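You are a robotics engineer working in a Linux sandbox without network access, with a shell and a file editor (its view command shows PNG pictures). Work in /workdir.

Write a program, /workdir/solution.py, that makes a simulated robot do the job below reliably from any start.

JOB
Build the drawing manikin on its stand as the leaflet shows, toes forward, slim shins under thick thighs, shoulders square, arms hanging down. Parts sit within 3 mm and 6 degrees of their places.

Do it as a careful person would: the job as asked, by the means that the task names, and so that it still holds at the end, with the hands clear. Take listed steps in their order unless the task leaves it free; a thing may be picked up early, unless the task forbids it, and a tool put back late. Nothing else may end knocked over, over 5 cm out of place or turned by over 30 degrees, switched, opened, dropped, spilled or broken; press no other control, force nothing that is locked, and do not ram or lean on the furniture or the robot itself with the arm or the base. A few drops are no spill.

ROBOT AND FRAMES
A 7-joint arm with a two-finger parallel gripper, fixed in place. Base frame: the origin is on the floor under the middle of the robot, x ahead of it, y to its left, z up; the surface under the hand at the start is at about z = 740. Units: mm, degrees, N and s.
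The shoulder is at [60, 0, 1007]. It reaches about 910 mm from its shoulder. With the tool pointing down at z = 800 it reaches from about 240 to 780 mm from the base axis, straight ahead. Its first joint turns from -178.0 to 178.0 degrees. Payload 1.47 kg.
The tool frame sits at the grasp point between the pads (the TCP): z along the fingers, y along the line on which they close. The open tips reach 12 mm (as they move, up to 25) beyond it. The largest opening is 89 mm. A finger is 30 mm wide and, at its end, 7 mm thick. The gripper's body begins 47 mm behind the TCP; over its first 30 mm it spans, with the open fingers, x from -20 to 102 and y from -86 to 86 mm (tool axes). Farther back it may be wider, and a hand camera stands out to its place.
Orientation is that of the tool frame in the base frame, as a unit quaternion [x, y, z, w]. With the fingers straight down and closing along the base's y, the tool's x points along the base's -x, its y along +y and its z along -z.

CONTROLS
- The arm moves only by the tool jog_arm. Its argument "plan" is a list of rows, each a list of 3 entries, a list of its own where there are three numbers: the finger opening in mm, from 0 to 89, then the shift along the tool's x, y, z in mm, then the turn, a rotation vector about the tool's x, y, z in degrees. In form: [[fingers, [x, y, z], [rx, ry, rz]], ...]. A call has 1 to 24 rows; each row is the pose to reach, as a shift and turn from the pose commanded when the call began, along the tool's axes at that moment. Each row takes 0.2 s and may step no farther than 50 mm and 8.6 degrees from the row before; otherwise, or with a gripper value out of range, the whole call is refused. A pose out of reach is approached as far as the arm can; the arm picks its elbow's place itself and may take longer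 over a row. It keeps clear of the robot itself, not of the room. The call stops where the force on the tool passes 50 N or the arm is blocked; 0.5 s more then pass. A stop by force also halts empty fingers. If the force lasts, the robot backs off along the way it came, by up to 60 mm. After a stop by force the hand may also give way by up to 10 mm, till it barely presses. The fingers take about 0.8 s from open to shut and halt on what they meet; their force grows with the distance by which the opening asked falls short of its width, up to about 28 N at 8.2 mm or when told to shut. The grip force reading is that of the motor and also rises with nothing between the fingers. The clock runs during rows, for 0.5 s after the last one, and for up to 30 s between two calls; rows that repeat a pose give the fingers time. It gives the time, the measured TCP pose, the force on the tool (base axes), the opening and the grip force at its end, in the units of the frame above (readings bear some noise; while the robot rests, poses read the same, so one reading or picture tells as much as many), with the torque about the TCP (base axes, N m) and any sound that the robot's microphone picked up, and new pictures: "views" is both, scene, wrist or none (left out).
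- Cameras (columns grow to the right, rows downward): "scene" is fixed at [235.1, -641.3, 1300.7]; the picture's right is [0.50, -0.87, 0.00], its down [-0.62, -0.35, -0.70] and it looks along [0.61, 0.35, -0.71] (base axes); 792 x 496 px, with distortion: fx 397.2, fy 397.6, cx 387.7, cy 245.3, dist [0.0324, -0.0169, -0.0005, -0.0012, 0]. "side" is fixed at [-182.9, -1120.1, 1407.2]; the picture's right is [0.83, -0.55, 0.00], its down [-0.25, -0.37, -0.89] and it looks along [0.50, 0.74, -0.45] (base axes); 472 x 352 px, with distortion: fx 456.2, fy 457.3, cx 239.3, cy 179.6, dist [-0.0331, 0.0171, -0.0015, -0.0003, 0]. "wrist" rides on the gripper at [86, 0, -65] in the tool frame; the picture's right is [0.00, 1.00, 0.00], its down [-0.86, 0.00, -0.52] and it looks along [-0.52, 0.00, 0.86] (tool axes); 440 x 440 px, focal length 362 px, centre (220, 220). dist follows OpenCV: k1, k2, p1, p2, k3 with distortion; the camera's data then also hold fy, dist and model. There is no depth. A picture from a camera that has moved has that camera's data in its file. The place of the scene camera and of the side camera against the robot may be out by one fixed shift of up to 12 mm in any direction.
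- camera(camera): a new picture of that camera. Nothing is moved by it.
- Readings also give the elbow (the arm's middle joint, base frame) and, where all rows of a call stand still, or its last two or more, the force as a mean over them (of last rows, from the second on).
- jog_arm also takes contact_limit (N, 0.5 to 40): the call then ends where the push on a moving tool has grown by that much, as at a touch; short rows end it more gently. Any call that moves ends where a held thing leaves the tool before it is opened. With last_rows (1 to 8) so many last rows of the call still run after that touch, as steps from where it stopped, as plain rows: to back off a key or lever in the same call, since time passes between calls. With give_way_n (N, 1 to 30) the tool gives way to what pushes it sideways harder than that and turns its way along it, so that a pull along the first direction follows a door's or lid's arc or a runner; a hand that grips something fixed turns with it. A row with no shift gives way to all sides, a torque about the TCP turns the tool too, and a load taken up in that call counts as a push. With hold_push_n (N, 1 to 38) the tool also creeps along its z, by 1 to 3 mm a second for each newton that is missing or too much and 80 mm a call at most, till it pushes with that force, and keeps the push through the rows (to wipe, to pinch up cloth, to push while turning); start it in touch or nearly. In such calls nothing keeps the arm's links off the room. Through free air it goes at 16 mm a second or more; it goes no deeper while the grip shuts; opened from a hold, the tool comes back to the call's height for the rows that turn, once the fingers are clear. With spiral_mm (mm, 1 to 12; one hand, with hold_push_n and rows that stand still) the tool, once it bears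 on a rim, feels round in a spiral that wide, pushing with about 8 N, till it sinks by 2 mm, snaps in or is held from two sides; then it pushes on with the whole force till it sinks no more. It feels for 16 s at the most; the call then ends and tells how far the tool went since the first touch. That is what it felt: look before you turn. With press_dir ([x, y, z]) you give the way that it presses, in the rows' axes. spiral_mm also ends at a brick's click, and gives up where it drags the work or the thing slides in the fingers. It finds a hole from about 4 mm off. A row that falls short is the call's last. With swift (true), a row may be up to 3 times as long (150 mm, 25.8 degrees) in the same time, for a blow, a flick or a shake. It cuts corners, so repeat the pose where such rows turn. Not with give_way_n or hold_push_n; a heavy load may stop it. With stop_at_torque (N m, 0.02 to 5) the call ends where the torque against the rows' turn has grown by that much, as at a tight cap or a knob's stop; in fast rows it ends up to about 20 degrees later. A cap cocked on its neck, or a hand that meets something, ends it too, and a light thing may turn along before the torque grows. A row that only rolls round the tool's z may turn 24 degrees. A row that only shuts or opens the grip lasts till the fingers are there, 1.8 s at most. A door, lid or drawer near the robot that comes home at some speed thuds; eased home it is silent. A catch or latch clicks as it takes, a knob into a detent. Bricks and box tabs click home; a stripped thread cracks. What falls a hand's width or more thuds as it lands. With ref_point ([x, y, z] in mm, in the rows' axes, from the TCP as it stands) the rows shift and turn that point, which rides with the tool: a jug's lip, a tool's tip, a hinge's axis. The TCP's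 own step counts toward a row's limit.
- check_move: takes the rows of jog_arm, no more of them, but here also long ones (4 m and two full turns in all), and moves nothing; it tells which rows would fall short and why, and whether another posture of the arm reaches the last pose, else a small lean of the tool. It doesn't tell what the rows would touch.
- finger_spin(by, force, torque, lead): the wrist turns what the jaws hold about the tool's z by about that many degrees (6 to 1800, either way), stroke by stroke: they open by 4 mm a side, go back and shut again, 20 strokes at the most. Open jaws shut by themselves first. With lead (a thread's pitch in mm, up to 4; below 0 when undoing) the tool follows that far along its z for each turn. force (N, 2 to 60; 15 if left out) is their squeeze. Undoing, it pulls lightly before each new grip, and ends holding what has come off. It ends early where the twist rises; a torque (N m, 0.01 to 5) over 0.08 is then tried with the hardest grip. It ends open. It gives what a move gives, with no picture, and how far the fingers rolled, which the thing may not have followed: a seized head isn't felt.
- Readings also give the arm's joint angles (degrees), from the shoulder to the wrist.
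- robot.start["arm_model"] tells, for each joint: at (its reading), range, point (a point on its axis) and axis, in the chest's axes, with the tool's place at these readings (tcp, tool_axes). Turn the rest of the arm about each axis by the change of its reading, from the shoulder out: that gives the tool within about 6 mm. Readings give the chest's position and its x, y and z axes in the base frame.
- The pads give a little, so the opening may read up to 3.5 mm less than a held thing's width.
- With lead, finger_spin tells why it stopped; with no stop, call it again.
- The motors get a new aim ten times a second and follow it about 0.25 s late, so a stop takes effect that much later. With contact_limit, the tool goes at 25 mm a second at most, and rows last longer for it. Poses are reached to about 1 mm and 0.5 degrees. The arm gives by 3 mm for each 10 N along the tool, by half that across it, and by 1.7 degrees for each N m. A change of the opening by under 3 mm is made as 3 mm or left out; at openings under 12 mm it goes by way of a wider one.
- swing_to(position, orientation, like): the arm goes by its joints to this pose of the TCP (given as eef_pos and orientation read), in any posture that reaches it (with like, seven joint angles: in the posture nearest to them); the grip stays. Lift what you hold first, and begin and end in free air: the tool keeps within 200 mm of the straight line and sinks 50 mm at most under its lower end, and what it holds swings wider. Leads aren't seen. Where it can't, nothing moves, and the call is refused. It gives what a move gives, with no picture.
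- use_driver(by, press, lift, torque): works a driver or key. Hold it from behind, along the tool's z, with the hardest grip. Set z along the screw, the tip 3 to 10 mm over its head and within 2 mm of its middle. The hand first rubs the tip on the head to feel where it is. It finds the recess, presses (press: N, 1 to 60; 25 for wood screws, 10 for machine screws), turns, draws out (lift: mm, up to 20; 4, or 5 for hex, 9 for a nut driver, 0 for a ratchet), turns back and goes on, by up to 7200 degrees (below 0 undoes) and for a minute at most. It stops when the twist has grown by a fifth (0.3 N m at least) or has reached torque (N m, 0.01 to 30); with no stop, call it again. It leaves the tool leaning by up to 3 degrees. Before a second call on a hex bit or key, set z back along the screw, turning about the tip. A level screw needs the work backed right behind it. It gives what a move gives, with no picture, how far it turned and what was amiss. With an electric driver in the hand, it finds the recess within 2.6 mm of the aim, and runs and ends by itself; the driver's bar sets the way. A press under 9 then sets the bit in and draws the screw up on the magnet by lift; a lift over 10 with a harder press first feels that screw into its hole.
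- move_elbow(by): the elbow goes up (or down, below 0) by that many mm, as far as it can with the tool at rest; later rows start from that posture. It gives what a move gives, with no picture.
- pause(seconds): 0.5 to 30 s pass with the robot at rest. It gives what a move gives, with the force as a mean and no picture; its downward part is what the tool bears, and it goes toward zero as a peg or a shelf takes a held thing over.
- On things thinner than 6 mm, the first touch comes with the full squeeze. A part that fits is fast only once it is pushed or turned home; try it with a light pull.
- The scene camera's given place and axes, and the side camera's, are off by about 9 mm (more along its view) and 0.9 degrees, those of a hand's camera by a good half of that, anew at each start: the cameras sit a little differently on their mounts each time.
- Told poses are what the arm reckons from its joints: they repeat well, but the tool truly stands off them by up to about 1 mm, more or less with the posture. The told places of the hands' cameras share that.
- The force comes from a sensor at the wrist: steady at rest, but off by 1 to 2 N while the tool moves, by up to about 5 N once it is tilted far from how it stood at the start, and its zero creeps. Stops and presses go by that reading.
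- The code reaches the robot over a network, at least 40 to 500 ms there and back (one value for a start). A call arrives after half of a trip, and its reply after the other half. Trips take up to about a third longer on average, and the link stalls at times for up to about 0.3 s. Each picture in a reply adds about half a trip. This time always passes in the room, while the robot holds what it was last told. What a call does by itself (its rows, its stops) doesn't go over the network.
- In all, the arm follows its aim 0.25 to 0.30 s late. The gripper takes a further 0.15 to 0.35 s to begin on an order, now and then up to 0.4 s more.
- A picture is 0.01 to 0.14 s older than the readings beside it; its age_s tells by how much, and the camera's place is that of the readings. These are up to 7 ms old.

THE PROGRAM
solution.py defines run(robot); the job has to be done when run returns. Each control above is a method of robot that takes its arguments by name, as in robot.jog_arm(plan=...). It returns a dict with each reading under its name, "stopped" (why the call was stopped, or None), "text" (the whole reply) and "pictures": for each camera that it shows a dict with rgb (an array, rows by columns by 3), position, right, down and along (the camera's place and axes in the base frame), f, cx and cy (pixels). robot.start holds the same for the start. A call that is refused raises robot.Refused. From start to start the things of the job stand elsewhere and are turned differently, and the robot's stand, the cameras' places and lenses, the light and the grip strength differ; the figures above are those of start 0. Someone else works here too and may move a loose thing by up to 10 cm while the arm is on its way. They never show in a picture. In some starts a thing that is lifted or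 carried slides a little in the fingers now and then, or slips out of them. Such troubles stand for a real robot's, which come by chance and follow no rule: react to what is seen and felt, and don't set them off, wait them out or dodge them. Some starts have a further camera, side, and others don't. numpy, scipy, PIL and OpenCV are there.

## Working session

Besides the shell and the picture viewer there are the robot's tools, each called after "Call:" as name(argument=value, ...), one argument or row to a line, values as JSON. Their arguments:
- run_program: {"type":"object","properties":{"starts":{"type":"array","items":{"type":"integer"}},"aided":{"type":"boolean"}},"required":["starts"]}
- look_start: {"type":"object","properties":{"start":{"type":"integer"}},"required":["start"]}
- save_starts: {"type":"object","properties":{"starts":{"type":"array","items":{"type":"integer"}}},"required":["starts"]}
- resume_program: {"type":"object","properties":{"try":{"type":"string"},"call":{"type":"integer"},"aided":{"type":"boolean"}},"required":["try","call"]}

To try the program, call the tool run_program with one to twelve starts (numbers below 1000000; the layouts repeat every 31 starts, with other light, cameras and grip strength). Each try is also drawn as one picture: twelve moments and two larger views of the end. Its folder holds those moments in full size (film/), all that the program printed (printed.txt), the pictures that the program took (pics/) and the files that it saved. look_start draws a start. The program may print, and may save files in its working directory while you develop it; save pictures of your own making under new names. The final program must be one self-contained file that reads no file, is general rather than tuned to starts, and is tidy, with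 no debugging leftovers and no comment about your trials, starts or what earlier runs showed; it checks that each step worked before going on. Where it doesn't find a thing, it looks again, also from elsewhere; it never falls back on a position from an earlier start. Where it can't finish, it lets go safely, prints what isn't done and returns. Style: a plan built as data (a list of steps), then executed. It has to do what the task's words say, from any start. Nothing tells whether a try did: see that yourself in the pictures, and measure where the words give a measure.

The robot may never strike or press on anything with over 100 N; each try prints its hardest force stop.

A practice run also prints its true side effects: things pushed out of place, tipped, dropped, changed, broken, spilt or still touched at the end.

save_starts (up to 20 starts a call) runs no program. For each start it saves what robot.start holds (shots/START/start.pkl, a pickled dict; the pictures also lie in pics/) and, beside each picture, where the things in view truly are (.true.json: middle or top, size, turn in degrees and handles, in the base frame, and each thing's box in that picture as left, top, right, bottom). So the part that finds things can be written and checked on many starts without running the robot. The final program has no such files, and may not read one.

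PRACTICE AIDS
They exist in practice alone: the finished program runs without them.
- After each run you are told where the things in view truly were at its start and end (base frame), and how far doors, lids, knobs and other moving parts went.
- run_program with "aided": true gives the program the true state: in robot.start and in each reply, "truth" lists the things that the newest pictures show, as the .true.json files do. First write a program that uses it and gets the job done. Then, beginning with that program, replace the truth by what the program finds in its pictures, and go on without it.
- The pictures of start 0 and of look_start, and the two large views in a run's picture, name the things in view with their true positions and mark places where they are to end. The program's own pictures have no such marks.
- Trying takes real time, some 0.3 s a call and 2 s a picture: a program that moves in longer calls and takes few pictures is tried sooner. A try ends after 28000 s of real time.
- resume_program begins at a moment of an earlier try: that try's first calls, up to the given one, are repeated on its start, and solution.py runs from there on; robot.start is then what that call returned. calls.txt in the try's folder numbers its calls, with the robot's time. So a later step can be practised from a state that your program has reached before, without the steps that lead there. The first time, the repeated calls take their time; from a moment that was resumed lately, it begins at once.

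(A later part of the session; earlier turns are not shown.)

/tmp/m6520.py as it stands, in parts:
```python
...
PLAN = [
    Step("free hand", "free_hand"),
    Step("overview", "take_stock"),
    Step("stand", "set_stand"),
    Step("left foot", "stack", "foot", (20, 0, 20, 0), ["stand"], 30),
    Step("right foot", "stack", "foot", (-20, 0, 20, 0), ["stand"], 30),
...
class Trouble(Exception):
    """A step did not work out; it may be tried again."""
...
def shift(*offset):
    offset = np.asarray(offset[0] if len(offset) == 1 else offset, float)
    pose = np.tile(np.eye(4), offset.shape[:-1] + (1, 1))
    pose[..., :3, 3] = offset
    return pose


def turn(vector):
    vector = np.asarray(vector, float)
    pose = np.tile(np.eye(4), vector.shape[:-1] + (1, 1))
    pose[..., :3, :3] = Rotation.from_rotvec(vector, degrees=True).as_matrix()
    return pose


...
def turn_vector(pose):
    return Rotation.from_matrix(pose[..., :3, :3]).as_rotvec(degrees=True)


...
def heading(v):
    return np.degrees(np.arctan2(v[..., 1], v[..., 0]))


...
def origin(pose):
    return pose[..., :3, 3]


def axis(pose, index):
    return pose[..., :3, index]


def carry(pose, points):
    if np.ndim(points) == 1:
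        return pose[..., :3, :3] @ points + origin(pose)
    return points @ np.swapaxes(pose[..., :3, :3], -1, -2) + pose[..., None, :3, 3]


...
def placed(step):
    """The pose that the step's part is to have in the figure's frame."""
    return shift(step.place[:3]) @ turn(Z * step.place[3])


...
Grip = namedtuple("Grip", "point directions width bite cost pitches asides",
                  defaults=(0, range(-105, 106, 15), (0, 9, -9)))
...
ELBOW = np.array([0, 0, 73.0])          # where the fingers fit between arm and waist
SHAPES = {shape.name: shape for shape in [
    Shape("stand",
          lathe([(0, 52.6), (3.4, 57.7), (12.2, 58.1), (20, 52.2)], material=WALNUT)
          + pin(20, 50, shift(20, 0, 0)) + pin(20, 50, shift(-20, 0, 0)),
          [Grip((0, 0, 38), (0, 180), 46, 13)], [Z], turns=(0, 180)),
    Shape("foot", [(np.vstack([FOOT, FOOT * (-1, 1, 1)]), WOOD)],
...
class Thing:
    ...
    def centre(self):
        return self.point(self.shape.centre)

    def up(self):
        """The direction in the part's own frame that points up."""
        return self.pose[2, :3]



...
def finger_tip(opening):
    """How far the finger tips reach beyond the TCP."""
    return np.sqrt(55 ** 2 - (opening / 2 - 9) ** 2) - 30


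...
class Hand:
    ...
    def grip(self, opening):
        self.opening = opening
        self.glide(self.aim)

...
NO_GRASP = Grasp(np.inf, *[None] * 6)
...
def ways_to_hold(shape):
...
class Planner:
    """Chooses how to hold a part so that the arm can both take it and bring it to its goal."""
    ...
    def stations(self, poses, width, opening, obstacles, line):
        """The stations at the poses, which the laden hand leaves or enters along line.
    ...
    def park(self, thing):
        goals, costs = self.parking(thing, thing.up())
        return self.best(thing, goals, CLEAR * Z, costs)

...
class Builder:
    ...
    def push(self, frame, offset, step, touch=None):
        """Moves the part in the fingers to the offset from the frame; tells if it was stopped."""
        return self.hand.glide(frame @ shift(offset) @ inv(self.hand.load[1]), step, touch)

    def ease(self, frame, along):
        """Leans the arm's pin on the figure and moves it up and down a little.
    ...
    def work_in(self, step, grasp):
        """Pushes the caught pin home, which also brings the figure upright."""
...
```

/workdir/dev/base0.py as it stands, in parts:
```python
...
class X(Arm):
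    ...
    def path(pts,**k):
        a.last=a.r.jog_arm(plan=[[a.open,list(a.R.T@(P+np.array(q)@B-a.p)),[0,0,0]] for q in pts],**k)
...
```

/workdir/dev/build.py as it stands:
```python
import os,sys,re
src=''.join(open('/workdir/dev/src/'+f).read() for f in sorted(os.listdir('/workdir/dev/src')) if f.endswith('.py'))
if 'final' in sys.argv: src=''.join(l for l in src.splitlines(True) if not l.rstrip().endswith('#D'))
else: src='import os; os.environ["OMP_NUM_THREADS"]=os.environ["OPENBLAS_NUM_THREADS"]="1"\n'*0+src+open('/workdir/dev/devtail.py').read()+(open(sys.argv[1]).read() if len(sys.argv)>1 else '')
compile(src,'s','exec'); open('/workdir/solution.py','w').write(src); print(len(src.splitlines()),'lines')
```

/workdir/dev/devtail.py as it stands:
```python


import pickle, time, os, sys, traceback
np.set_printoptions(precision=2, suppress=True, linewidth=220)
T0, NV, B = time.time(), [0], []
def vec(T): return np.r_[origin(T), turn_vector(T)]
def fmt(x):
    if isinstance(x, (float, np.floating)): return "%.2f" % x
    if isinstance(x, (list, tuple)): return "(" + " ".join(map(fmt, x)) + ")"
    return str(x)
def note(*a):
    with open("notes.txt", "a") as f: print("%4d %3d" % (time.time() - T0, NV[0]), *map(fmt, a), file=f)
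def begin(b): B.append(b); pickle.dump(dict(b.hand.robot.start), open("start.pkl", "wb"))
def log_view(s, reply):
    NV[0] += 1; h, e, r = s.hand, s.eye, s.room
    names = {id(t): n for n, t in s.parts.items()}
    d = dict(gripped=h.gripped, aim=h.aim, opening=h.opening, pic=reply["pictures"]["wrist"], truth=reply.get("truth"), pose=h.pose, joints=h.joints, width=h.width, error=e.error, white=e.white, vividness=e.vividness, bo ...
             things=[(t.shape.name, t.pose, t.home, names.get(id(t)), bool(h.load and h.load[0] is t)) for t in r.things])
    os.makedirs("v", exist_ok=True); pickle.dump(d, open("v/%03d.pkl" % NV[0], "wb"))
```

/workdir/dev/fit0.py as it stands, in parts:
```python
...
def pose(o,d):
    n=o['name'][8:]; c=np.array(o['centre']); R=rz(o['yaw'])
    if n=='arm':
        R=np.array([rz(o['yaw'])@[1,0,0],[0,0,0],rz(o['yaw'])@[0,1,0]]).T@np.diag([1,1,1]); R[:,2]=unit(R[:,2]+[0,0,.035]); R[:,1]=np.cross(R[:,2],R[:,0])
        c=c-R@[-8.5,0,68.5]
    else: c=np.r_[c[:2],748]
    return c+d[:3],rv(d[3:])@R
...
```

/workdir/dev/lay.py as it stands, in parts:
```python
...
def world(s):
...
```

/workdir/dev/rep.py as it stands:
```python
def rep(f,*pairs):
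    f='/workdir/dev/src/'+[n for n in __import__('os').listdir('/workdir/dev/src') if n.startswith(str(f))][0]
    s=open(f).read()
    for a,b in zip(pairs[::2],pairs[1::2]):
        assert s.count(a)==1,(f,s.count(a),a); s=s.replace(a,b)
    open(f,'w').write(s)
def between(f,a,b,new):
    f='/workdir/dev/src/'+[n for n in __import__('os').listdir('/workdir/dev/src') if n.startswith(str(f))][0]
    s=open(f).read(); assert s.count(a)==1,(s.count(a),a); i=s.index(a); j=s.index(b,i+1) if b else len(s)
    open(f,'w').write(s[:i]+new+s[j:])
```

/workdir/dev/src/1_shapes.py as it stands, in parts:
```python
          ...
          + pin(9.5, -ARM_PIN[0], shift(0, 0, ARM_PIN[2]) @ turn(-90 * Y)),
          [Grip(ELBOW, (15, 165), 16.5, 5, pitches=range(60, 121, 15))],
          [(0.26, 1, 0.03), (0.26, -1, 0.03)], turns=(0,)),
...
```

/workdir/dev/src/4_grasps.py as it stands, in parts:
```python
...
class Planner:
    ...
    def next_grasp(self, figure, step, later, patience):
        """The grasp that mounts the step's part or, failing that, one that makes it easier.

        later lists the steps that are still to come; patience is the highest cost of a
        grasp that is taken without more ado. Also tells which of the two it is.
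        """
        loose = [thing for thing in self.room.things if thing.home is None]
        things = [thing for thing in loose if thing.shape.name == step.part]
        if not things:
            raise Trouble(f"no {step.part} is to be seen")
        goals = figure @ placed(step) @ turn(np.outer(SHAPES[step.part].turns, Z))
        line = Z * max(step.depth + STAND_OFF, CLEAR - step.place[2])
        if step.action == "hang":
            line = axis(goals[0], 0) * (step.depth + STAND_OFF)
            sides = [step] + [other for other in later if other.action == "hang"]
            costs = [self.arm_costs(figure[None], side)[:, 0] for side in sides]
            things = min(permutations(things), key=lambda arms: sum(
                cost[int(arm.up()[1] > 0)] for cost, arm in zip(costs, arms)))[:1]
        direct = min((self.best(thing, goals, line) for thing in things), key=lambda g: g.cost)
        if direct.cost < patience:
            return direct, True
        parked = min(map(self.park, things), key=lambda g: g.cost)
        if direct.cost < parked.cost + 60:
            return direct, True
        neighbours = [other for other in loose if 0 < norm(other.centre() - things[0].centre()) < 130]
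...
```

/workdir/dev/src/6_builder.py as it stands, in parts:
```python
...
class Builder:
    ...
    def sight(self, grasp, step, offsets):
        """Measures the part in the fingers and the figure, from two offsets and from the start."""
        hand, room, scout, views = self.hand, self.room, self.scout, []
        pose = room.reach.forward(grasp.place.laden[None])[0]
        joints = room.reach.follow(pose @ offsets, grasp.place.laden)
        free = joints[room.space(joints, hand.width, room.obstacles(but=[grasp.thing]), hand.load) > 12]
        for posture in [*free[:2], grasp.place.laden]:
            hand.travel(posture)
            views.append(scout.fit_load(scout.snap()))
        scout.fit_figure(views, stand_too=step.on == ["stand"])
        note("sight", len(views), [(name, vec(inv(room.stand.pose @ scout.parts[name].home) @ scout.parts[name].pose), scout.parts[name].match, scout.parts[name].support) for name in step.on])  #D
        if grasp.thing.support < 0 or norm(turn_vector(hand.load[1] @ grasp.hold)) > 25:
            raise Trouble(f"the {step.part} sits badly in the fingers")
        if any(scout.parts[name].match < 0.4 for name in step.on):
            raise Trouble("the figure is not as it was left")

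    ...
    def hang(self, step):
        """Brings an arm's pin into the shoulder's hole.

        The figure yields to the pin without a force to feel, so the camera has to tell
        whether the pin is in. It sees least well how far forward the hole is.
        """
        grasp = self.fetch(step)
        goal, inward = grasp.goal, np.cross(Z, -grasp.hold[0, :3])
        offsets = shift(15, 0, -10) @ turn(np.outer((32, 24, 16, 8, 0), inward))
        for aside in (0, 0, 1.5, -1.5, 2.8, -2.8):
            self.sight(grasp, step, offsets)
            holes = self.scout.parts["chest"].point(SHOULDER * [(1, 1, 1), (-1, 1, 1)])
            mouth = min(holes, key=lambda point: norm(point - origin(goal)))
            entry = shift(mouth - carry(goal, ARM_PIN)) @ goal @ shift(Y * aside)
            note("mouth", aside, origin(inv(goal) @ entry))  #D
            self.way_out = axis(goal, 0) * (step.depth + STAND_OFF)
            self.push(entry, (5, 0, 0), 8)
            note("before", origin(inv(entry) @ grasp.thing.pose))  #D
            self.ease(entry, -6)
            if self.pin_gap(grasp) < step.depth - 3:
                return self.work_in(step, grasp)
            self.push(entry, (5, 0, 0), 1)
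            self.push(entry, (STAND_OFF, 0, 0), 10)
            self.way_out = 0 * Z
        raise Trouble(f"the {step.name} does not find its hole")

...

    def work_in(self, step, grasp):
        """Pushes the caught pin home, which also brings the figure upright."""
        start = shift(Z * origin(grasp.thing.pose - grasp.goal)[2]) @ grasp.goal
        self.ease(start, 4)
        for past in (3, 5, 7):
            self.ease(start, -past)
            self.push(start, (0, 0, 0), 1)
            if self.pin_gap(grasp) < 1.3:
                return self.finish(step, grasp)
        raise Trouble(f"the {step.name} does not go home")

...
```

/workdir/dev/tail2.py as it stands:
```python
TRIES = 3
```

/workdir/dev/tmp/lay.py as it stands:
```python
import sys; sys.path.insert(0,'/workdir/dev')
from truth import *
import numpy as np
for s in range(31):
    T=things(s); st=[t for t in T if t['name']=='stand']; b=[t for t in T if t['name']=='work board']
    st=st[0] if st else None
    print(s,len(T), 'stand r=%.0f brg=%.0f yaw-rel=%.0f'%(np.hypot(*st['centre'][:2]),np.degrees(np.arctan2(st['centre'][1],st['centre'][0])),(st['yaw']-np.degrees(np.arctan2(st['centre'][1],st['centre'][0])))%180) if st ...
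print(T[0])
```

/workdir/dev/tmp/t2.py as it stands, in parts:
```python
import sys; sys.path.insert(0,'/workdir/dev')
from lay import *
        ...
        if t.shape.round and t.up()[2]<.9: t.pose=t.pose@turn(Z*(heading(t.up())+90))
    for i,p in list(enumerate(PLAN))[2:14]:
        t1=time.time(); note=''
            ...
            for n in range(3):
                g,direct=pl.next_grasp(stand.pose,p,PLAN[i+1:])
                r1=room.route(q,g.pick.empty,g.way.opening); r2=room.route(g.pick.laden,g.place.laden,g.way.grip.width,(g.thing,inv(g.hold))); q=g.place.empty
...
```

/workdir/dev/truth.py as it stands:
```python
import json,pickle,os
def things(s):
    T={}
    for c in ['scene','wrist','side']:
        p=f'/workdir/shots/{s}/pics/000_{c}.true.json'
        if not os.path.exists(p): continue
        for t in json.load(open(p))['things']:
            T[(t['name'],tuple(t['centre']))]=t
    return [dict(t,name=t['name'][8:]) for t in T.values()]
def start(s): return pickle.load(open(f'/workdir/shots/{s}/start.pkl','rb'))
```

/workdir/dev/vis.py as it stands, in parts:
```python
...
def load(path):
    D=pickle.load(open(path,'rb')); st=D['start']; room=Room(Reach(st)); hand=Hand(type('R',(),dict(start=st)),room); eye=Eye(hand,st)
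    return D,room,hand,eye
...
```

```bash
cd /workdir/dev; export OMP_NUM_THREADS=1; cat > tmp/e1.py <<'E'
import sys; sys.path.insert(0,'/workdir/dev')
from rep import *
rep(1,"[Grip(ELBOW, (15, 165), 16.5, 5, pitches=range(60, 121, 15))],","[Grip(ELBOW, (15, 165), 16.5, 5, pitches=range(60, 121, 15), asides=[0])],")
rep(4,'''            raise Trouble(f"no {step.part} is to be seen")
''','''            raise Trouble(f"no {step.part} is to be seen")
        fallen = [thing for thing in loose if norm((thing.centre() - origin(figure))[:2]) < 60]
        if fallen and fallen[0] not in things:
            parked = self.park(fallen[0])
            if parked is not NO_GRASP:
                return parked, False
        things = [thing for thing in things if thing in fallen] or things
''')
rep(6,'''        if grasp.thing.support < 0 or norm(turn_vector(hand.load[1] @ grasp.hold)) > 25:
''','''        grip = grasp.way.grip
        aside, _, ahead = carry(hand.load[1], np.array(grip.point))
        if (grasp.thing.support < 0 or norm(turn_vector(hand.load[1] @ grasp.hold)) > 25
                or abs(aside) > max(grip.asides) + 3 or ahead > finger_tip(grip.width) + 1):
''')
rep(6,"return self.work_in(step, grasp)","return self.work_in(step, grasp, shift(Z * origin(entry - goal)[2]) @ goal)",
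"    def work_in(self, step, grasp):","    def work_in(self, step, grasp, home):",
'''        start = shift(Z * origin(grasp.thing.pose - grasp.goal)[2]) @ grasp.goal
        self.ease(start, 4)
''','''        self.ease(home, 4)
''','''            self.ease(start, -past)
            self.push(start, (0, 0, 0), 1)''','''            self.ease(home, -past)
            self.push(home, (0, 0, 0), 1)''')
E
python tmp/e1.py; sed -i 's/pl.next_grasp(stand.pose,p,PLAN\[i+1:\])/pl.next_grasp(stand.pose,p,PLAN[i+1:],(130,250,np.inf)[n])/; s/list(enumerate(PLAN))\[2:14\]/list(enumerate(PLAN))[3:15]/' tmp/t2.py; (timeout 560 python tmp/t2.py 0 1 2 3 4 5 6 7 8 9 10 11 12 13 14 15 > /tmp/p1.txt 2>&1 &  timeout 560 python tmp/t2.py 16 17 18 19 20 21 22 23 24 25 26 27 28 29 30 > /tmp/p2.txt 2>&1; wait); cat /tmp/p1.txt /tmp/p2.txt | cut -c1-200
```

```text
 0 r=490 turn 55 rel 170 fo:72/0/0 19
 1 r=700 turn 35 rel 44 FAIL left arm  the arm is out of the hand's reach; FAIL right arm  the arm is out of the hand's reach; 14
 2 r=625 turn 0 rel 144  18
 3 r=526 turn -40 rel 19  15
 4 r=525 turn 50 rel 159  17
 5 r=588 turn 25 rel 35  11
 6 r=582 turn -30 rel 33  13
 7 r=447 turn 75 rel 177 ar:41/2/90(10s) 25
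 8 r=518 turn 20 rel 164 fo:111/0/0 18
 9 r=538 turn -15 rel 163  14
10 r=621 turn -10 rel 149 fo:123/0/0 15
11 r=373 turn 0 rel 11 ar:41/2/90(11s) 24
12 r=626 turn 25 rel 145  15
13 r=689 turn -45 rel 49 arR[ar124/17/17]:44/2/90 arR[ar78/17/17]:41/2/90 20
14 r=389 turn 60 rel 175 fo:114/0/0 ar:41/2/90(14s) 25
15 r=629 turn -50 rel 43  14
16 r=533 turn -60 rel 22  17
17 r=552 turn 10 rel 24 fo:76/0/0 12
18 r=401 turn 0 rel 12  15
19 r=483 turn -25 rel 6 arR[ar110/17/17]:41/2/90 19
20 r=521 turn 70 rel 169 arR[ar81/17/17]:41/2/90 17
21 r=665 turn -15 rel 47 fo:178/9/0roll9(6s) arR[ar111/17/17]:42/2/90 21
22 r=377 turn -45 rel 11  13
23 r=541 turn 25 rel 167 fo:111/0/0 17
24 r=533 turn 0 rel 171  19
25 r=422 turn 80 rel 2 hi:88/15/15 ar:41/2/90(8s) 17
26 r=421 turn -20 rel 7 fo:66/0/0 22
27 r=440 turn -80 rel 2 ar:41/2/90(16s) 30
28 r=461 turn 65 rel 176  18
29 r=579 turn 20 rel 32  12
30 r=552 turn 20 rel 28 fo:104/0/0 fo:199/30/30 sh:119/4/90 hi:93/9/0roll9 23
```

```bash
cd /workdir/dev; export OMP_NUM_THREADS=1; cat > tmp/f3.py <<'E'
import sys; sys.path.insert(0,'/workdir/dev')
from lay import *
np.set_printoptions(precision=0,linewidth=250)
for s in (1,13,21):
    st,room,hand,eye=world(s); pl=Planner(room); stand=[t for t in room.things if t.shape.name=='stand'][0]
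    rel=(heading(axis(stand.pose,0))-heading(origin(stand.pose)))%180
    rels=np.arange(25,160,5); figures=stand.pose@turn(np.outer(rels-rel,Z)); print(s,origin(stand.pose),'leaflet',carry(inv(room.board),origin(stand.pose)),[(t.centre().round(),t.up()[1]>0) for t in room.things if t.shape.name=='arm']); print('   ',*['%3d'%r for r in rels])
    way = min(ways_to_hold(SHAPES["arm"]), key=lambda way: way.cost + abs(way.holds[0, 2, 2]))
    spine = carry(figures[0], np.outer(range(0, 360, 10), Z)); obstacles=np.vstack([room.fixed,spine])
    for step in PLAN[13:15]:
        goals=figures@placed(step); line=axis(goals,0)*59
        for k,hold in enumerate([*way.holds, *turn(np.outer((-13, 13), Z)) @ way.holds]):
            c=np.array([x.cost for x in pl.stations(goals@hold,16.5,16.5,obstacles,line)])
            if np.isfinite(c).any(): print(step.name[0],k,*['%3d'%x if x<999 else '  .' for x in c], 'roll %.0f'%np.degrees(np.arcsin(-hold[0,2])))
E
python tmp/f3.py
```

```text
1 [648. 267. 749.] leaflet [77. 72.  0.] [(array([275., 562., 758.]), np.True_), (array([826.,  -3., 758.]), np.False_)]
     25  30  35  40  45  50  55  60  65  70  75  80  85  90  95 100 105 110 115 120 125 130 135 140 145 150 155
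l 1   .   .   .   3   3   3   3   3   3   3   3   3   5   9  13  25  25  26  26  26   .  10   6   3   3   3   3 roll 15
l 3   3   3   3   3   3   3   3   3   3   3   7  12  21  25  25  26  26   .  12   8   4   3   3   3   3   3   3 roll 2
r 0   3   3   3   3   3   7  11   .  26  26  26  25  23  12   8   4   3   3   3   3   3   3   3   3   3   .   . roll 15
r 2   3   3   3   3   3   3   3   5   9   .   .  26  26  25  24  18  11   7   3   3   3   3   3   3   3   3   3 roll 2
13 [528. 444. 749.] leaflet [-0. 45.  0.] [(array([227., 701., 758.]), np.True_), (array([781., 139., 758.]), np.False_)]
     25  30  35  40  45  50  55  60  65  70  75  80  85  90  95 100 105 110 115 120 125 130 135 140 145 150 155
l 0   3   3   3   3   3   6  10   .  27  26  26  26  25  14   9   5   3   3   3   3   3   3   3   3   3   .   . roll 15
l 2   3   3   3   3   3   3   3   4   8  12   .  26  26  25  25  22  12   8   4   3   3   3   3   3   3   3   3 roll 2
r 1   .   .   .   3   3   3   3   3   3   3   3   3   3   8  12  22  25  26  26  27   .  11   7   3   3   3   3 roll 15
r 3   .   3   3   3   3   3   3   3   3   3   6  11  17  24  25  26  26  26   .   9   5   3   3   3   3   3   3 roll 2
21 [519. 417. 749.] leaflet [-24.  70.   0.] [(array([215., 637., 758.]), np.True_), (array([773.,  80., 758.]), np.False_)]
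     25  30  35  40  45  50  55  60  65  70  75  80  85  90  95 100 105 110 115 120 125 130 135 140 145 150 155
l 0   3   3   3   3   3   6  10   .  29  29  29  29  28  14  10   6   3   3   3   3   3   3   3   3   3   3   . roll 15
l 2   3   3   3   3   3   3   3   5   8  13   .  29  29  28  28  22  13   8   4   3   3   3   3   3   3   3   3 roll 2
r 1   .   .   3   3   3   3   3   3   3   3   3   3   4   8  12  22  28  29  29  29   .  12   8   4   3   3   3 roll 15
r 3   3   3   3   3   3   3   3   3   3   3   7  11  17  27  28  29  29  29   .  10   6   3   3   3   3   3   3 roll 2
```

```bash
cd /workdir/dev; export OMP_NUM_THREADS=1; cat > tmp/e1.py <<'E'
import sys; sys.path.insert(0,'/workdir/dev')
from rep import *
rep(1,"[Grip(ELBOW, (15, 165), 16.5, 5, pitches=range(60, 121, 15), asides=[0])],",
"""[Grip(ELBOW, (15, 165), 16.5, 5, pitches=range(60, 121, 15), asides=[0])]
          + [Grip((0, 0, z), (15, 165, 3, 177, 27, 153), width, 5, 40, range(45, 136, 15), [0])
             for z, width in ((45, 16.5), (73, 16.5), (100, 18.7))],""")
E
python tmp/e1.py; (timeout 560 python tmp/t2.py 1 13 19 7 > /tmp/p1.txt 2>&1 &  timeout 560 python tmp/t2.py 20 21 27 11 > /tmp/p2.txt 2>&1; wait); cat /tmp/p1.txt /tmp/p2.txt | cut -c1-200; python build.py tail2.py
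```

```text
 1 r=700 turn 35 rel 44 arR[ar155/14/14]:41/2/90 20
13 r=689 turn -45 rel 49 ar:103/14/90 ar:103/14/90 20
19 r=483 turn -25 rel 6 ar:41/2/90(8s) ar:103/14/90 21
 7 r=447 turn 75 rel 177 ar:41/2/90(26s) 41
20 r=521 turn 70 rel 169 arR[ar81/17/17]:41/2/90(11s) 25
21 r=665 turn -15 rel 47 fo:178/9/0roll9(6s) ar:103/14/90 23
27 r=440 turn -80 rel 2 ar:41/2/90(9s) 25
11 r=373 turn 0 rel 11  20
1839 lines
```

Call:
run_program(
  starts=[1,2,8,13,14,20,21,25,30,10,3,7],
  aided=true,
)

```text
start 1: the program ran to its end; ended at 1424 s after 900 calls; force stops 0; side effects: manikin chest on the floor; picture: runs/031_start1/film.png
truly, at the start (base frame, mm): manikin stand middle [648.0, 267.0, 774.0], turned 32.0 degrees; manikin foot middle [443.0, 605.0, 757.0], turned 155.0 degrees; manikin shin middle [459.0, 201.0, 791.0], turned 133.0 degrees; manikin thigh middle [240.0, 401.0, 795.0], turned 72.0 degrees; manikin foot middle [479.0, 267.0, 757.0], turned 51.0 degrees; manikin shin middle [493.0, 150.0, 791.0], turned 106.0 degrees; manikin thigh middle [525.0, 197.0, 795.0], turned 16.0 degrees; manikin hips middle [349.0, 648.0, 783.0], turned 10.0 degrees; manikin waist ball middle [309.0, 316.0, 759.0], turned -11.0 degrees; manikin chest middle [626.0, 30.0, 787.0], turned -42.0 degrees; manikin head middle [647.0, -40.0, 775.0], turned 119.0 degrees; manikin arm middle [274.0, 550.0, 757.0], turned 134.0 degrees; manikin arm middle [814.0, -3.0, 757.0], turned -46.0 degrees
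truly, at the end (base frame, mm): manikin stand middle [538.0, 258.0, 799.0], turned 108.0 degrees; manikin foot middle [534.0, 277.0, 794.0], turned -78.0 degrees; manikin shin middle [492.0, 231.0, 779.0], turned 108.0 degrees; manikin thigh middle [405.0, 254.0, 773.0], turned 100.0 degrees; manikin foot middle [544.0, 241.0, 779.0], turned -79.0 degrees; manikin shin middle [483.0, 268.0, 790.0], turned -108.0 degrees; manikin thigh middle [418.0, 216.0, 770.0], turned 99.0 degrees; manikin hips middle [345.0, 220.0, 766.0], turned 105.0 degrees; manikin waist ball middle [324.0, 214.0, 763.0], turned 100.0 degrees; manikin chest middle [650.0, -385.0, 20.0], turned -160.0 degrees; manikin head middle [713.0, 167.0, 763.0], turned -43.0 degrees; manikin arm middle [276.0, 549.0, 755.0], turned 134.0 degrees; manikin arm middle [813.0, -1.0, 755.0], turned -46.0 degrees
waist ball: the waist ball did not stay in its place
chest: something new lies by the chest
head: the head slipped in the fingers
waist ball: no waist ball is to be seen
overview: the arm was stopped on its way
hips: no hips is to be seen
stand: something new lies by the stand
overview: the stand is not to be seen
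overview: the stand is not to be seen
Not done: left foot, right foot, left shin, right shin, left thigh, right thigh, hips, waist ball, chest, head, left arm, right arm

start 2: the program ran to its end; ended at 1666 s after 1039 calls; force stops 0; side effects: none; picture: runs/031_start2/film.png
truly, at the start (base frame, mm): manikin stand middle [617.0, 105.0, 774.0], turned 154.0 degrees; manikin foot middle [337.0, 342.0, 757.0], turned -108.0 degrees; manikin shin middle [105.0, 463.0, 791.0], turned 30.0 degrees; manikin thigh middle [302.0, 272.0, 795.0], turned -9.0 degrees; manikin foot middle [394.0, 375.0, 757.0], turned -163.0 degrees; manikin shin middle [609.0, -48.0, 791.0], turned -102.0 degrees; manikin thigh middle [721.0, 172.0, 795.0], turned 86.0 degrees; manikin hips middle [178.0, 424.0, 783.0], turned -175.0 degrees; manikin waist ball middle [376.0, 445.0, 759.0], turned -115.0 degrees; manikin chest middle [632.0, 253.0, 787.0], turned -60.0 degrees; manikin head middle [412.0, 192.0, 775.0], turned -117.0 degrees; manikin arm middle [155.0, 547.0, 757.0], turned 135.0 degrees; manikin arm middle [699.0, -1.0, 757.0], turned -45.0 degrees
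truly, at the end (base frame, mm): manikin stand middle [612.0, 103.0, 774.0], turned 161.0 degrees; manikin foot middle [627.0, 85.0, 777.0], turned -19.0 degrees; manikin shin middle [594.0, 112.0, 827.0], turned 28.0 degrees; manikin thigh middle [632.0, 110.0, 901.0], turned 68.0 degrees; manikin foot middle [590.0, 98.0, 777.0], turned -19.0 degrees; manikin shin middle [631.0, 100.0, 827.0], turned -125.0 degrees; manikin thigh middle [594.0, 120.0, 901.0], turned -18.0 degrees; manikin hips middle [616.0, 126.0, 966.0], turned 166.0 degrees; manikin waist ball middle [616.0, 128.0, 976.0], turned 70.0 degrees; manikin chest middle [619.0, 137.0, 1023.0], turned -81.0 degrees; manikin head middle [455.0, 333.0, 763.0], turned 147.0 degrees; manikin arm middle [156.0, 546.0, 755.0], turned 135.0 degrees; manikin arm middle [697.0, 0.0, 755.0], turned -45.0 degrees; manikin leaflet middle [698.0, 443.0, 873.0], turned -42.0 degrees; manikin work board middle [426.0, 272.0, 750.0], turned -45.0 degrees
left foot: the fingers missed the foot
left foot: the foot slipped in the fingers
head: the head slipped in the fingers
chest: no chest is to be seen
overview: the stand is not to be made out
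waist ball: no waist ball is to be seen
waist ball: no waist ball is to be seen
overview: the stand is not to be made out
waist ball: no waist ball is to be seen
Not done: waist ball, chest, head, left arm, right arm

start 8: the program ran to its end; ended at 879 s after 543 calls; force stops 0; side effects: none; picture: runs/031_start8/film.png
truly, at the start (base frame, mm): manikin stand middle [349.0, 384.0, 774.0], turned -168.0 degrees; manikin foot middle [147.0, 452.0, 757.0], turned 176.0 degrees; manikin shin middle [76.0, 432.0, 791.0], turned 15.0 degrees; manikin thigh middle [342.0, 563.0, 795.0], turned -2.0 degrees; manikin foot middle [730.0, 137.0, 757.0], turned 130.0 degrees; manikin shin middle [390.0, 59.0, 782.0], turned -141.0 degrees; manikin thigh middle [516.0, 303.0, 795.0], turned 128.0 degrees; manikin hips middle [226.0, 246.0, 783.0], turned 64.0 degrees; manikin waist ball middle [147.0, 539.0, 759.0], turned 135.0 degrees; manikin chest middle [375.0, 221.0, 787.0], turned 9.0 degrees; manikin head middle [452.0, 179.0, 775.0], turned 54.0 degrees; manikin arm middle [117.0, 579.0, 757.0], turned 135.0 degrees; manikin arm middle [663.0, 32.0, 757.0], turned -45.0 degrees; manikin work board middle [389.0, 304.0, 750.0], turned -45.0 degrees
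truly, at the end (base frame, mm): manikin stand middle [429.0, 369.0, 774.0], turned -161.0 degrees; manikin foot middle [414.0, 351.0, 777.0], turned 20.0 degrees; manikin shin middle [448.0, 375.0, 827.0], turned 178.0 degrees; manikin thigh middle [410.0, 362.0, 901.0], turned -19.0 degrees; manikin foot middle [451.0, 364.0, 777.0], turned 18.0 degrees; manikin shin middle [410.0, 362.0, 827.0], turned 20.0 degrees; manikin thigh middle [448.0, 375.0, 901.0], turned 160.0 degrees; manikin hips middle [429.0, 369.0, 967.0], turned 19.0 degrees; manikin waist ball middle [429.0, 369.0, 977.0], turned 19.0 degrees; manikin chest middle [429.0, 369.0, 1025.0], turned 18.0 degrees; manikin head middle [429.0, 369.0, 1075.0], turned -154.0 degrees; manikin arm middle [399.0, 360.0, 975.0], turned -161.0 degrees; manikin arm middle [460.0, 379.0, 975.0], turned 19.0 degrees; manikin leaflet middle [654.0, 444.0, 873.0], turned -46.0 degrees; manikin work board middle [389.0, 304.0, 750.0], turned -45.0 degrees
stand: the fingers missed the stand
The manikin is built.

start 13: the program ran to its end; ended at 904 s after 533 calls; force stops 2, the hardest at 56 N; side effects: none; picture: runs/031_start13/film.png
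truly, at the start (base frame, mm): manikin stand middle [528.0, 444.0, 774.0], turned -45.0 degrees; manikin foot middle [300.0, 612.0, 757.0], turned -152.0 degrees; manikin shin middle [417.0, 356.0, 791.0], turned 6.0 degrees; manikin thigh middle [517.0, 315.0, 795.0], turned 158.0 degrees; manikin foot middle [413.0, 519.0, 757.0], turned -145.0 degrees; manikin shin middle [595.0, 511.0, 791.0], turned 90.0 degrees; manikin thigh middle [575.0, 352.0, 795.0], turned 169.0 degrees; manikin hips middle [233.0, 512.0, 783.0], turned -5.0 degrees; manikin waist ball middle [271.0, 416.0, 759.0], turned 173.0 degrees; manikin chest middle [643.0, 398.0, 787.0], turned -62.0 degrees; manikin head middle [520.0, 179.0, 775.0], turned 166.0 degrees; manikin arm middle [226.0, 689.0, 757.0], turned 135.0 degrees; manikin arm middle [769.0, 138.0, 757.0], turned -45.0 degrees
truly, at the end (base frame, mm): manikin stand middle [529.0, 445.0, 774.0], turned -91.0 degrees; manikin foot middle [408.0, 404.0, 755.0], turned 71.0 degrees; manikin shin middle [304.0, 630.0, 791.0], turned 4.0 degrees; manikin thigh middle [517.0, 315.0, 795.0], turned 158.0 degrees; manikin foot middle [517.0, 425.0, 777.0], turned -90.0 degrees; manikin shin middle [595.0, 511.0, 791.0], turned 90.0 degrees; manikin thigh middle [575.0, 352.0, 795.0], turned 169.0 degrees; manikin hips middle [233.0, 512.0, 783.0], turned -5.0 degrees; manikin waist ball middle [271.0, 416.0, 759.0], turned 173.0 degrees; manikin chest middle [643.0, 398.0, 787.0], turned -62.0 degrees; manikin head middle [520.0, 179.0, 775.0], turned 166.0 degrees; manikin arm middle [226.0, 689.0, 757.0], turned 135.0 degrees; manikin arm middle [769.0, 138.0, 757.0], turned -45.0 degrees; manikin work board middle [496.0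, 412.0, 750.0], turned -45.0 degrees; manikin leaflet middle [758.0, 611.0, 873.0], turned -53.0 degrees
left foot: the foot sits badly in the fingers
left foot: the foot slipped in the fingers
overview: the arm was stopped on its way
overview: the arm was stopped on its way
right foot: the foot is out of the hand's reach
right foot: the foot is out of the hand's reach
right foot: the foot is out of the hand's reach
Not done: right foot, left shin, right shin, left thigh, right thigh, hips, waist ball, chest, head, left arm, right arm

start 14: the program ran to its end; ended at 880 s after 551 calls; force stops 0; side effects: none; picture: runs/031_start14/film.png
truly, at the start (base frame, mm): manikin stand middle [312.0, 233.0, 774.0], turned -28.0 degrees; manikin foot middle [534.0, 245.0, 757.0], turned -83.0 degrees; manikin shin middle [362.0, 508.0, 791.0], turned 113.0 degrees; manikin thigh middle [211.0, 391.0, 795.0], turned 165.0 degrees; manikin foot middle [662.0, 108.0, 757.0], turned -74.0 degrees; manikin shin middle [613.0, 238.0, 791.0], turned -100.0 degrees; manikin thigh middle [497.0, 402.0, 795.0], turned -158.0 degrees; manikin hips middle [82.0, 406.0, 783.0], turned 74.0 degrees; manikin waist ball middle [290.0, 572.0, 759.0], turned 156.0 degrees; manikin chest middle [465.0, 17.0, 787.0], turned 23.0 degrees; manikin head middle [573.0, 53.0, 775.0], turned 59.0 degrees; manikin arm middle [155.0, 551.0, 757.0], turned 134.0 degrees; manikin arm middle [688.0, -10.0, 757.0], turned -46.0 degrees; manikin work board middle [420.0, 270.0, 750.0], turned -46.0 degrees
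truly, at the end (base frame, mm): manikin stand middle [310.0, 232.0, 774.0], turned 33.0 degrees; manikin foot middle [334.0, 233.0, 777.0], turned 33.0 degrees; manikin shin middle [294.0, 221.0, 827.0], turned -61.0 degrees; manikin thigh middle [293.0, 221.0, 901.0], turned 46.0 degrees; manikin foot middle [300.0, 211.0, 777.0], turned 33.0 degrees; manikin shin middle [327.0, 243.0, 827.0], turned 48.0 degrees; manikin thigh middle [327.0, 243.0, 901.0], turned 127.0 degrees; manikin hips middle [310.0, 232.0, 967.0], turned 33.0 degrees; manikin waist ball middle [310.0, 232.0, 977.0], turned -4.0 degrees; manikin chest middle [310.0, 232.0, 1025.0], turned 32.0 degrees; manikin head middle [310.0, 232.0, 1075.0], turned -34.0 degrees; manikin arm middle [284.0, 214.0, 975.0], turned -149.0 degrees; manikin arm middle [337.0, 248.0, 975.0], turned 33.0 degrees; manikin work board middle [420.0, 270.0, 750.0], turned -46.0 degrees
The manikin is built.

start 20: the program ran to its end; ended at 1144 s after 673 calls; force stops 0; side effects: none; picture: runs/031_start20/film.png
truly, at the start (base frame, mm): manikin stand middle [351.0, 386.0, 774.0], turned 147.0 degrees; manikin foot middle [614.0, 400.0, 757.0], turned -140.0 degrees; manikin shin middle [531.0, 360.0, 791.0], turned 69.0 degrees; manikin thigh middle [372.0, 553.0, 795.0], turned 150.0 degrees; manikin foot middle [456.0, 325.0, 757.0], turned 71.0 degrees; manikin shin middle [777.0, 327.0, 791.0], turned 168.0 degrees; manikin thigh middle [551.0, 203.0, 795.0], turned 75.0 degrees; manikin hips middle [258.0, 470.0, 783.0], turned -25.0 degrees; manikin waist ball middle [443.0, 541.0, 759.0], turned 171.0 degrees; manikin chest middle [622.0, 265.0, 787.0], turned -103.0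 degrees; manikin head middle [656.0, 443.0, 775.0], turned -67.0 degrees; manikin arm middle [194.0, 724.0, 757.0], turned 134.0 degrees; manikin arm middle [729.0, 166.0, 757.0], turned -46.0 degrees; manikin work board middle [460.0, 444.0, 750.0], turned -46.0 degrees
truly, at the end (base frame, mm): manikin stand middle [350.0, 386.0, 774.0], turned -143.0 degrees; manikin foot middle [341.0, 365.0, 777.0], turned 38.0 degrees; manikin shin middle [366.0, 398.0, 827.0], turned -17.0 degrees; manikin thigh middle [366.0, 398.0, 901.0], turned -5.0 degrees; manikin foot middle [373.0, 388.0, 777.0], turned 37.0 degrees; manikin shin middle [334.0, 374.0, 827.0], turned 126.0 degrees; manikin thigh middle [334.0, 374.0, 901.0], turned -120.0 degrees; manikin hips middle [350.0, 386.0, 967.0], turned 38.0 degrees; manikin waist ball middle [350.0, 386.0, 977.0], turned 28.0 degrees; manikin chest middle [349.0, 386.0, 1025.0], turned -140.0 degrees; manikin head middle [350.0, 387.0, 1075.0], turned 32.0 degrees; manikin arm middle [324.0, 367.0, 975.0], turned -140.0 degrees; manikin arm middle [374.0, 406.0, 975.0], turned 42.0 degrees; manikin work board middle [460.0, 444.0, 750.0], turned -46.0 degrees
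waist ball: the fingers missed the waist ball
The manikin is built.

start 21: the program ran to its end; ended at 2538 s after 1447 calls; force stops 0; side effects: none; picture: runs/031_start21/film.png
truly, at the start (base frame, mm): manikin stand middle [519.0, 417.0, 774.0], turned -79.0 degrees; manikin foot middle [378.0, 222.0, 755.0], turned 157.0 degrees; manikin shin middle [444.0, 259.0, 791.0], turned 165.0 degrees; manikin thigh middle [598.0, 301.0, 795.0], turned -142.0 degrees; manikin foot middle [745.0, 287.0, 757.0], turned 9.0 degrees; manikin shin middle [674.0, 195.0, 791.0], turned 79.0 degrees; manikin thigh middle [518.0, 103.0, 795.0], turned -135.0 degrees; manikin hips middle [359.0, 578.0, 783.0], turned 141.0 degrees; manikin waist ball middle [470.0, 561.0, 759.0], turned 159.0 degrees; manikin chest middle [813.0, 193.0, 787.0], turned 88.0 degrees; manikin head middle [595.0, 97.0, 775.0], turned 152.0 degrees; manikin arm middle [214.0, 625.0, 757.0], turned 135.0 degrees; manikin arm middle [761.0, 79.0, 757.0], turned -45.0 degrees
truly, at the end (base frame, mm): manikin stand middle [477.0, 477.0, 774.0], turned -84.0 degrees; manikin foot middle [468.0, 456.0, 777.0], turned -84.0 degrees; manikin shin middle [477.0, 457.0, 827.0], turned 137.0 degrees; manikin thigh middle [469.0, 457.0, 901.0], turned 146.0 degrees; manikin foot middle [463.0, 496.0, 777.0], turned -83.0 degrees; manikin shin middle [473.0, 497.0, 827.0], turned -83.0 degrees; manikin thigh middle [467.0, 497.0, 901.0], turned -37.0 degrees; manikin hips middle [458.0, 476.0, 966.0], turned 93.0 degrees; manikin waist ball middle [457.0, 476.0, 976.0], turned -81.0 degrees; manikin chest middle [908.0, 207.0, 761.0], turned 86.0 degrees; manikin head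 middle [595.0, 97.0, 775.0], turned 152.0 degrees; manikin arm middle [216.0, 623.0, 755.0], turned 135.0 degrees; manikin arm middle [759.0, 81.0, 755.0], turned -45.0 degrees; manikin work board middle [486.0, 351.0, 750.0], turned -45.0 degrees
stand: the fingers missed the stand
right foot: the right foot does not go on its pin
free hand: the foot slipped in the fingers
right foot: the foot sits badly in the fingers
hips: the hips slipped in the fingers
overview: the stand is not to be made out
waist ball: the waist ball did not stay in its place
chest: the chest slipped in the fingers
waist ball: no waist ball is to be seen
hips: no hips is to be seen
hips: no hips is to be seen
Not done: hips, waist ball, chest, head, left arm, right arm

start 25: the program crashed; ended at 2196 s after 3404 calls; force stops 0; side effects: manikin arm is still touched; picture: runs/031_start25/film.png
truly, at the start (base frame, mm): manikin stand middle [218.0, 362.0, 774.0], turned 161.0 degrees; manikin foot middle [298.0, 157.0, 754.0], turned -2.0 degrees; manikin shin middle [108.0, 499.0, 791.0], turned -77.0 degrees; manikin thigh middle [385.0, 492.0, 795.0], turned -31.0 degrees; manikin foot middle [511.0, 285.0, 757.0], turned -100.0 degrees; manikin shin middle [526.0, 115.0, 791.0], turned 115.0 degrees; manikin thigh middle [526.0, 186.0, 795.0], turned -125.0 degrees; manikin hips middle [329.0, 567.0, 783.0], turned -42.0 degrees; manikin waist ball middle [377.0, 366.0, 759.0], turned 68.0 degrees; manikin chest middle [466.0, 17.0, 787.0], turned -70.0 degrees; manikin head middle [540.0, -10.0, 775.0], turned -72.0 degrees; manikin arm middle [98.0, 598.0, 757.0], turned 135.0 degrees; manikin arm middle [645.0, 52.0, 757.0], turned -45.0 degrees
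truly, at the end (base frame, mm): manikin stand middle [218.0, 360.0, 774.0], turned -119.0 degrees; manikin foot middle [217.0, 383.0, 777.0], turned -118.0 degrees; manikin shin middle [208.0, 342.0, 827.0], turned 24.0 degrees; manikin thigh middle [228.0, 378.0, 901.0], turned 111.0 degrees; manikin foot middle [198.0, 349.0, 777.0], turned -120.0 degrees; manikin shin middle [228.0, 377.0, 827.0], turned -77.0 degrees; manikin thigh middle [209.0, 342.0, 901.0], turned -79.0 degrees; manikin hips middle [218.0, 360.0, 967.0], turned 62.0 degrees; manikin waist ball middle [218.0, 360.0, 977.0], turned -37.0 degrees; manikin chest middle [218.0, 360.0, 1025.0], turned -118.0 degrees; manikin head middle [218.0, 360.0, 1075.0], turned 96.0 degrees; manikin arm middle [100.0, 597.0, 755.0], turned 135.0 degrees; manikin arm middle [94.0, 318.0, 910.0], turned -114.0 degrees; manikin work board middle [371.0, 324.0, 750.0], turned -45.0 degrees
 "solution.py", line 1831, in note
    with open("notes.txt", "a") as f: print("%4d %3d" % (time.time() - T0, NV[0]), *map(fmt, a), file=f)
                                      ~~~~~^^^^^^^^^^^^^^^^^^^^^^^^^^^^^^^^^^^^^^^^^^^^^^^^^^^^^^^^^^^^^
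  File "solution.py", line 1829, in fmt
    return str(x)
    return array2string(a, max_line_width, precision, suppress_small, ' ', "")
    return _array2string(a, options, separator, prefix)
    return f(self, *args, **kwargs)
    format_function = _get_format_function(data, **options)
    return formatdict['float']()
           ~~~~~~~~~~~~~~~~~~~^^
    'float': lambda: FloatingFormat(
                     ~~~~~~~~~~~~~~^
        data, precision, floatmode, suppress, sign, legacy=legacy),
        ^^^^^^^^^^^^^^^^^^^^^^^^^^^^^^^^^^^^^^^^^^^^^^^^^^^^^^^^^^
    self.fillFormat(data)
    ~~~~~~~~~~~~~~~^^^^^^
    max_val = np.max(abs_non_zero)
    return _wrapreduction(a, np.maximum, 'max', axis, None, out,
                          keepdims=keepdims, initial=initial, where=where)
RecursionError: maximum recursion depth exceeded

start 30: the program ran to its end; ended at 1445 s after 769 calls; force stops 0; side effects: none; picture: runs/031_start30/film.png
truly, at the start (base frame, mm): manikin stand middle [380.0, 401.0, 774.0], turned 55.0 degrees; manikin foot middle [256.0, 676.0, 757.0], turned 2.0 degrees; manikin shin middle [309.0, 273.0, 791.0], turned 180.0 degrees; manikin thigh middle [369.0, 589.0, 795.0], turned 162.0 degrees; manikin foot middle [361.0, 232.0, 757.0], turned -32.0 degrees; manikin shin middle [718.0, -48.0, 750.0], turned -142.0 degrees; manikin thigh middle [600.0, 257.0, 795.0], turned -27.0 degrees; manikin hips middle [450.0, 501.0, 783.0], turned 32.0 degrees; manikin waist ball middle [273.0, 477.0, 759.0], turned 121.0 degrees; manikin chest middle [551.0, 312.0, 787.0], turned -41.0 degrees; manikin head middle [514.0, 241.0, 775.0], turned -178.0 degrees; manikin arm middle [154.0, 615.0, 757.0], turned 133.0 degrees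; manikin arm middle [684.0, 52.0, 757.0], turned -47.0 degrees
truly, at the end (base frame, mm): manikin stand middle [379.0, 400.0, 774.0], turned 30.0 degrees; manikin foot middle [402.0, 400.0, 777.0], turned 30.0 degrees; manikin shin middle [396.0, 410.0, 827.0], turned 85.0 degrees; manikin thigh middle [362.0, 390.0, 901.0], turned -20.0 degrees; manikin foot middle [368.0, 380.0, 777.0], turned 31.0 degrees; manikin shin middle [362.0, 390.0, 827.0], turned -74.0 degrees; manikin thigh middle [396.0, 410.0, 901.0], turned 73.0 degrees; manikin hips middle [379.0, 400.0, 967.0], turned -150.0 degrees; manikin waist ball middle [379.0, 401.0, 977.0], turned 108.0 degrees; manikin chest middle [379.0, 400.0, 1025.0], turned -151.0 degrees; manikin head middle [379.0, 400.0, 1075.0], turned 13.0 degrees; manikin arm middle [351.0, 385.0, 975.0], turned -150.0 degrees; manikin arm middle [407.0, 416.0, 975.0], turned 30.0 degrees; manikin leaflet middle [663.0, 515.0, 873.0], turned -48.0 degrees; manikin work board middle [418.0, 332.0, 750.0], turned -47.0 degrees
right arm: the right arm does not go home
right arm: the right arm did not stay in its place
The manikin is built.

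start 10: the program ran to its end; ended at 1520 s after 934 calls; force stops 0; side effects: none; picture: runs/031_start10/film.png
truly, at the start (base frame, mm): manikin stand middle [559.0, 272.0, 774.0], turned -175.0 degrees; manikin foot middle [486.0, 149.0, 757.0], turned 57.0 degrees; manikin shin middle [348.0, 177.0, 791.0], turned -138.0 degrees; manikin thigh middle [286.0, 499.0, 795.0], turned -140.0 degrees; manikin foot middle [714.0, 145.0, 757.0], turned 98.0 degrees; manikin shin middle [758.0, -33.0, 782.0], turned 149.0 degrees; manikin thigh middle [763.0, 193.0, 795.0], turned -22.0 degrees; manikin hips middle [289.0, 590.0, 783.0], turned -24.0 degrees; manikin waist ball middle [344.0, 382.0, 759.0], turned -164.0 degrees; manikin chest middle [396.0, 148.0, 787.0], turned -136.0 degrees; manikin head middle [644.0, -63.0, 775.0], turned -58.0 degrees; manikin arm middle [170.0, 571.0, 757.0], turned 135.0 degrees; manikin arm middle [716.0, 24.0, 757.0], turned -45.0 degrees; manikin work board middle [442.0, 296.0, 750.0], turned -45.0 degrees; manikin leaflet middle [653.0, 536.0, 873.0], turned -53.0 degrees
truly, at the end (base frame, mm): manikin stand middle [559.0, 272.0, 774.0], turned 174.0 degrees; manikin foot middle [578.0, 258.0, 777.0], turned -5.0 degrees; manikin shin middle [580.0, 273.0, 827.0], turned 62.0 degrees; manikin thigh middle [583.0, 280.0, 901.0], turned -80.0 degrees; manikin foot middle [539.0, 262.0, 777.0], turned -5.0 degrees; manikin shin middle [541.0, 277.0, 827.0], turned -170.0 degrees; manikin thigh middle [544.0, 285.0, 901.0], turned -58.0 degrees; manikin hips middle [566.0, 293.0, 967.0], turned 174.0 degrees; manikin waist ball middle [566.0, 295.0, 976.0], turned -85.0 degrees; manikin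 chest middle [567.0, 305.0, 1023.0], turned 44.0 degrees; manikin head middle [907.0, 240.0, 754.0], turned 4.0 degrees; manikin arm middle [170.0, 571.0, 757.0], turned 135.0 degrees; manikin arm middle [716.0, 24.0, 757.0], turned -45.0 degrees
head: the head slipped in the fingers
chest: no chest is to be seen
waist ball: no waist ball is to be seen
waist ball: no waist ball is to be seen
chest: no chest is to be seen
chest: no chest is to be seen
Not done: chest, head, left arm, right arm

start 3: the program ran to its end; ended at 878 s after 559 calls; force stops 0; side effects: none; picture: runs/031_start3/film.png
truly, at the start (base frame, mm): manikin stand middle [526.0, 16.0, 774.0], turned 61.0 degrees; manikin foot middle [373.0, 85.0, 757.0], turned -110.0 degrees; manikin shin middle [457.0, -121.0, 791.0], turned 24.0 degrees; manikin thigh middle [333.0, 187.0, 795.0], turned 72.0 degrees; manikin foot middle [290.0, -225.0, 757.0], turned -178.0 degrees; manikin shin middle [536.0, -472.0, 791.0], turned 30.0 degrees; manikin thigh middle [471.0, -212.0, 795.0], turned -62.0 degrees; manikin hips middle [318.0, 261.0, 783.0], turned -140.0 degrees; manikin waist ball middle [537.0, 186.0, 759.0], turned -57.0 degrees; manikin chest middle [343.0, -137.0, 787.0], turned -128.0 degrees; manikin head middle [448.0, -298.0, 775.0], turned 47.0 degrees; manikin arm middle [453.0, 287.0, 757.0], turned 88.0 degrees; manikin arm middle [431.0, -486.0, 757.0], turned -92.0 degrees; manikin work board middle [441.0, -99.0, 750.0], turned -92.0 degrees
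truly, at the end (base frame, mm): manikin stand middle [528.0, 15.0, 774.0], turned 21.0 degrees; manikin foot middle [542.0, 34.0, 777.0], turned -159.0 degrees; manikin shin middle [509.0, 8.0, 827.0], turned -94.0 degrees; manikin thigh middle [546.0, 22.0, 901.0], turned -12.0 degrees; manikin foot middle [504.0, 19.0, 777.0], turned -159.0 degrees; manikin shin middle [546.0, 22.0, 827.0], turned 38.0 degrees; manikin thigh middle [509.0, 8.0, 901.0], turned -86.0 degrees; manikin hips middle [527.0, 15.0, 967.0], turned -159.0 degrees; manikin waist ball middle [527.0, 15.0, 977.0], turned -78.0 degrees; manikin chest middle [528.0, 15.0, 1025.0], turned 22.0 degrees; manikin head middle [528.0, 15.0, 1075.0], turned 7.0 degrees; manikin arm middle [557.0, 25.0, 975.0], turned 21.0 degrees; manikin arm middle [498.0, 2.0, 975.0], turned -159.0 degrees; manikin leaflet middle [750.0, -124.0, 873.0], turned -93.0 degrees; manikin work board middle [441.0, -99.0, 750.0], turned -92.0 degrees
hips: something new lies by the hips
The manikin is built.

start 7: the program ran to its end; ended at 1101 s after 646 calls; force stops 0; side effects: none; picture: runs/031_start7/film.png
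truly, at the start (base frame, mm): manikin stand middle [361.0, 265.0, 774.0], turned 139.0 degrees; manikin foot middle [9.0, 505.0, 757.0], turned 92.0 degrees; manikin shin middle [297.0, 195.0, 791.0], turned 5.0 degrees; manikin thigh middle [357.0, 465.0, 795.0], turned -144.0 degrees; manikin foot middle [446.0, 155.0, 757.0], turned 93.0 degrees; manikin shin middle [444.0, 50.0, 791.0], turned -112.0 degrees; manikin thigh middle [715.0, 198.0, 795.0], turned 48.0 degrees; manikin hips middle [134.0, 501.0, 783.0], turned -105.0 degrees; manikin waist ball middle [295.0, 391.0, 759.0], turned -156.0 degrees; manikin chest middle [539.0, 119.0, 787.0], turned 83.0 degrees; manikin head middle [750.0, 116.0, 775.0], turned -138.0 degrees; manikin arm middle [92.0, 588.0, 757.0], turned 137.0 degrees; manikin arm middle [653.0, 56.0, 757.0], turned -43.0 degrees; manikin work board middle [371.0, 321.0, 750.0], turned -43.0 degrees
truly, at the end (base frame, mm): manikin stand middle [360.0, 265.0, 774.0], turned -141.0 degrees; manikin foot middle [368.0, 287.0, 777.0], turned -141.0 degrees; manikin shin middle [375.0, 278.0, 827.0], turned 132.0 degrees; manikin thigh middle [375.0, 278.0, 901.0], turned -150.0 degrees; manikin foot middle [337.0, 262.0, 777.0], turned -141.0 degrees; manikin shin middle [344.0, 253.0, 827.0], turned 67.0 degrees; manikin thigh middle [344.0, 253.0, 901.0], turned -27.0 degrees; manikin hips middle [360.0, 265.0, 967.0], turned -140.0 degrees; manikin waist ball middle [360.0, 265.0, 977.0], turned 159.0 degrees; manikin chest middle [360.0, 265.0, 1025.0], turned 39.0 degrees; manikin head middle [360.0, 265.0, 1075.0], turned -31.0 degrees; manikin arm middle [385.0, 284.0, 975.0], turned 40.0 degrees; manikin arm middle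 [335.0, 245.0, 975.0], turned -140.0 degrees; manikin leaflet middle [647.0, 478.0, 873.0], turned -45.0 degrees; manikin work board middle [371.0, 321.0, 750.0], turned -43.0 degrees
left thigh: the thigh slipped in the fingers
right thigh: the figure is not as it was left
The manikin is built.
```

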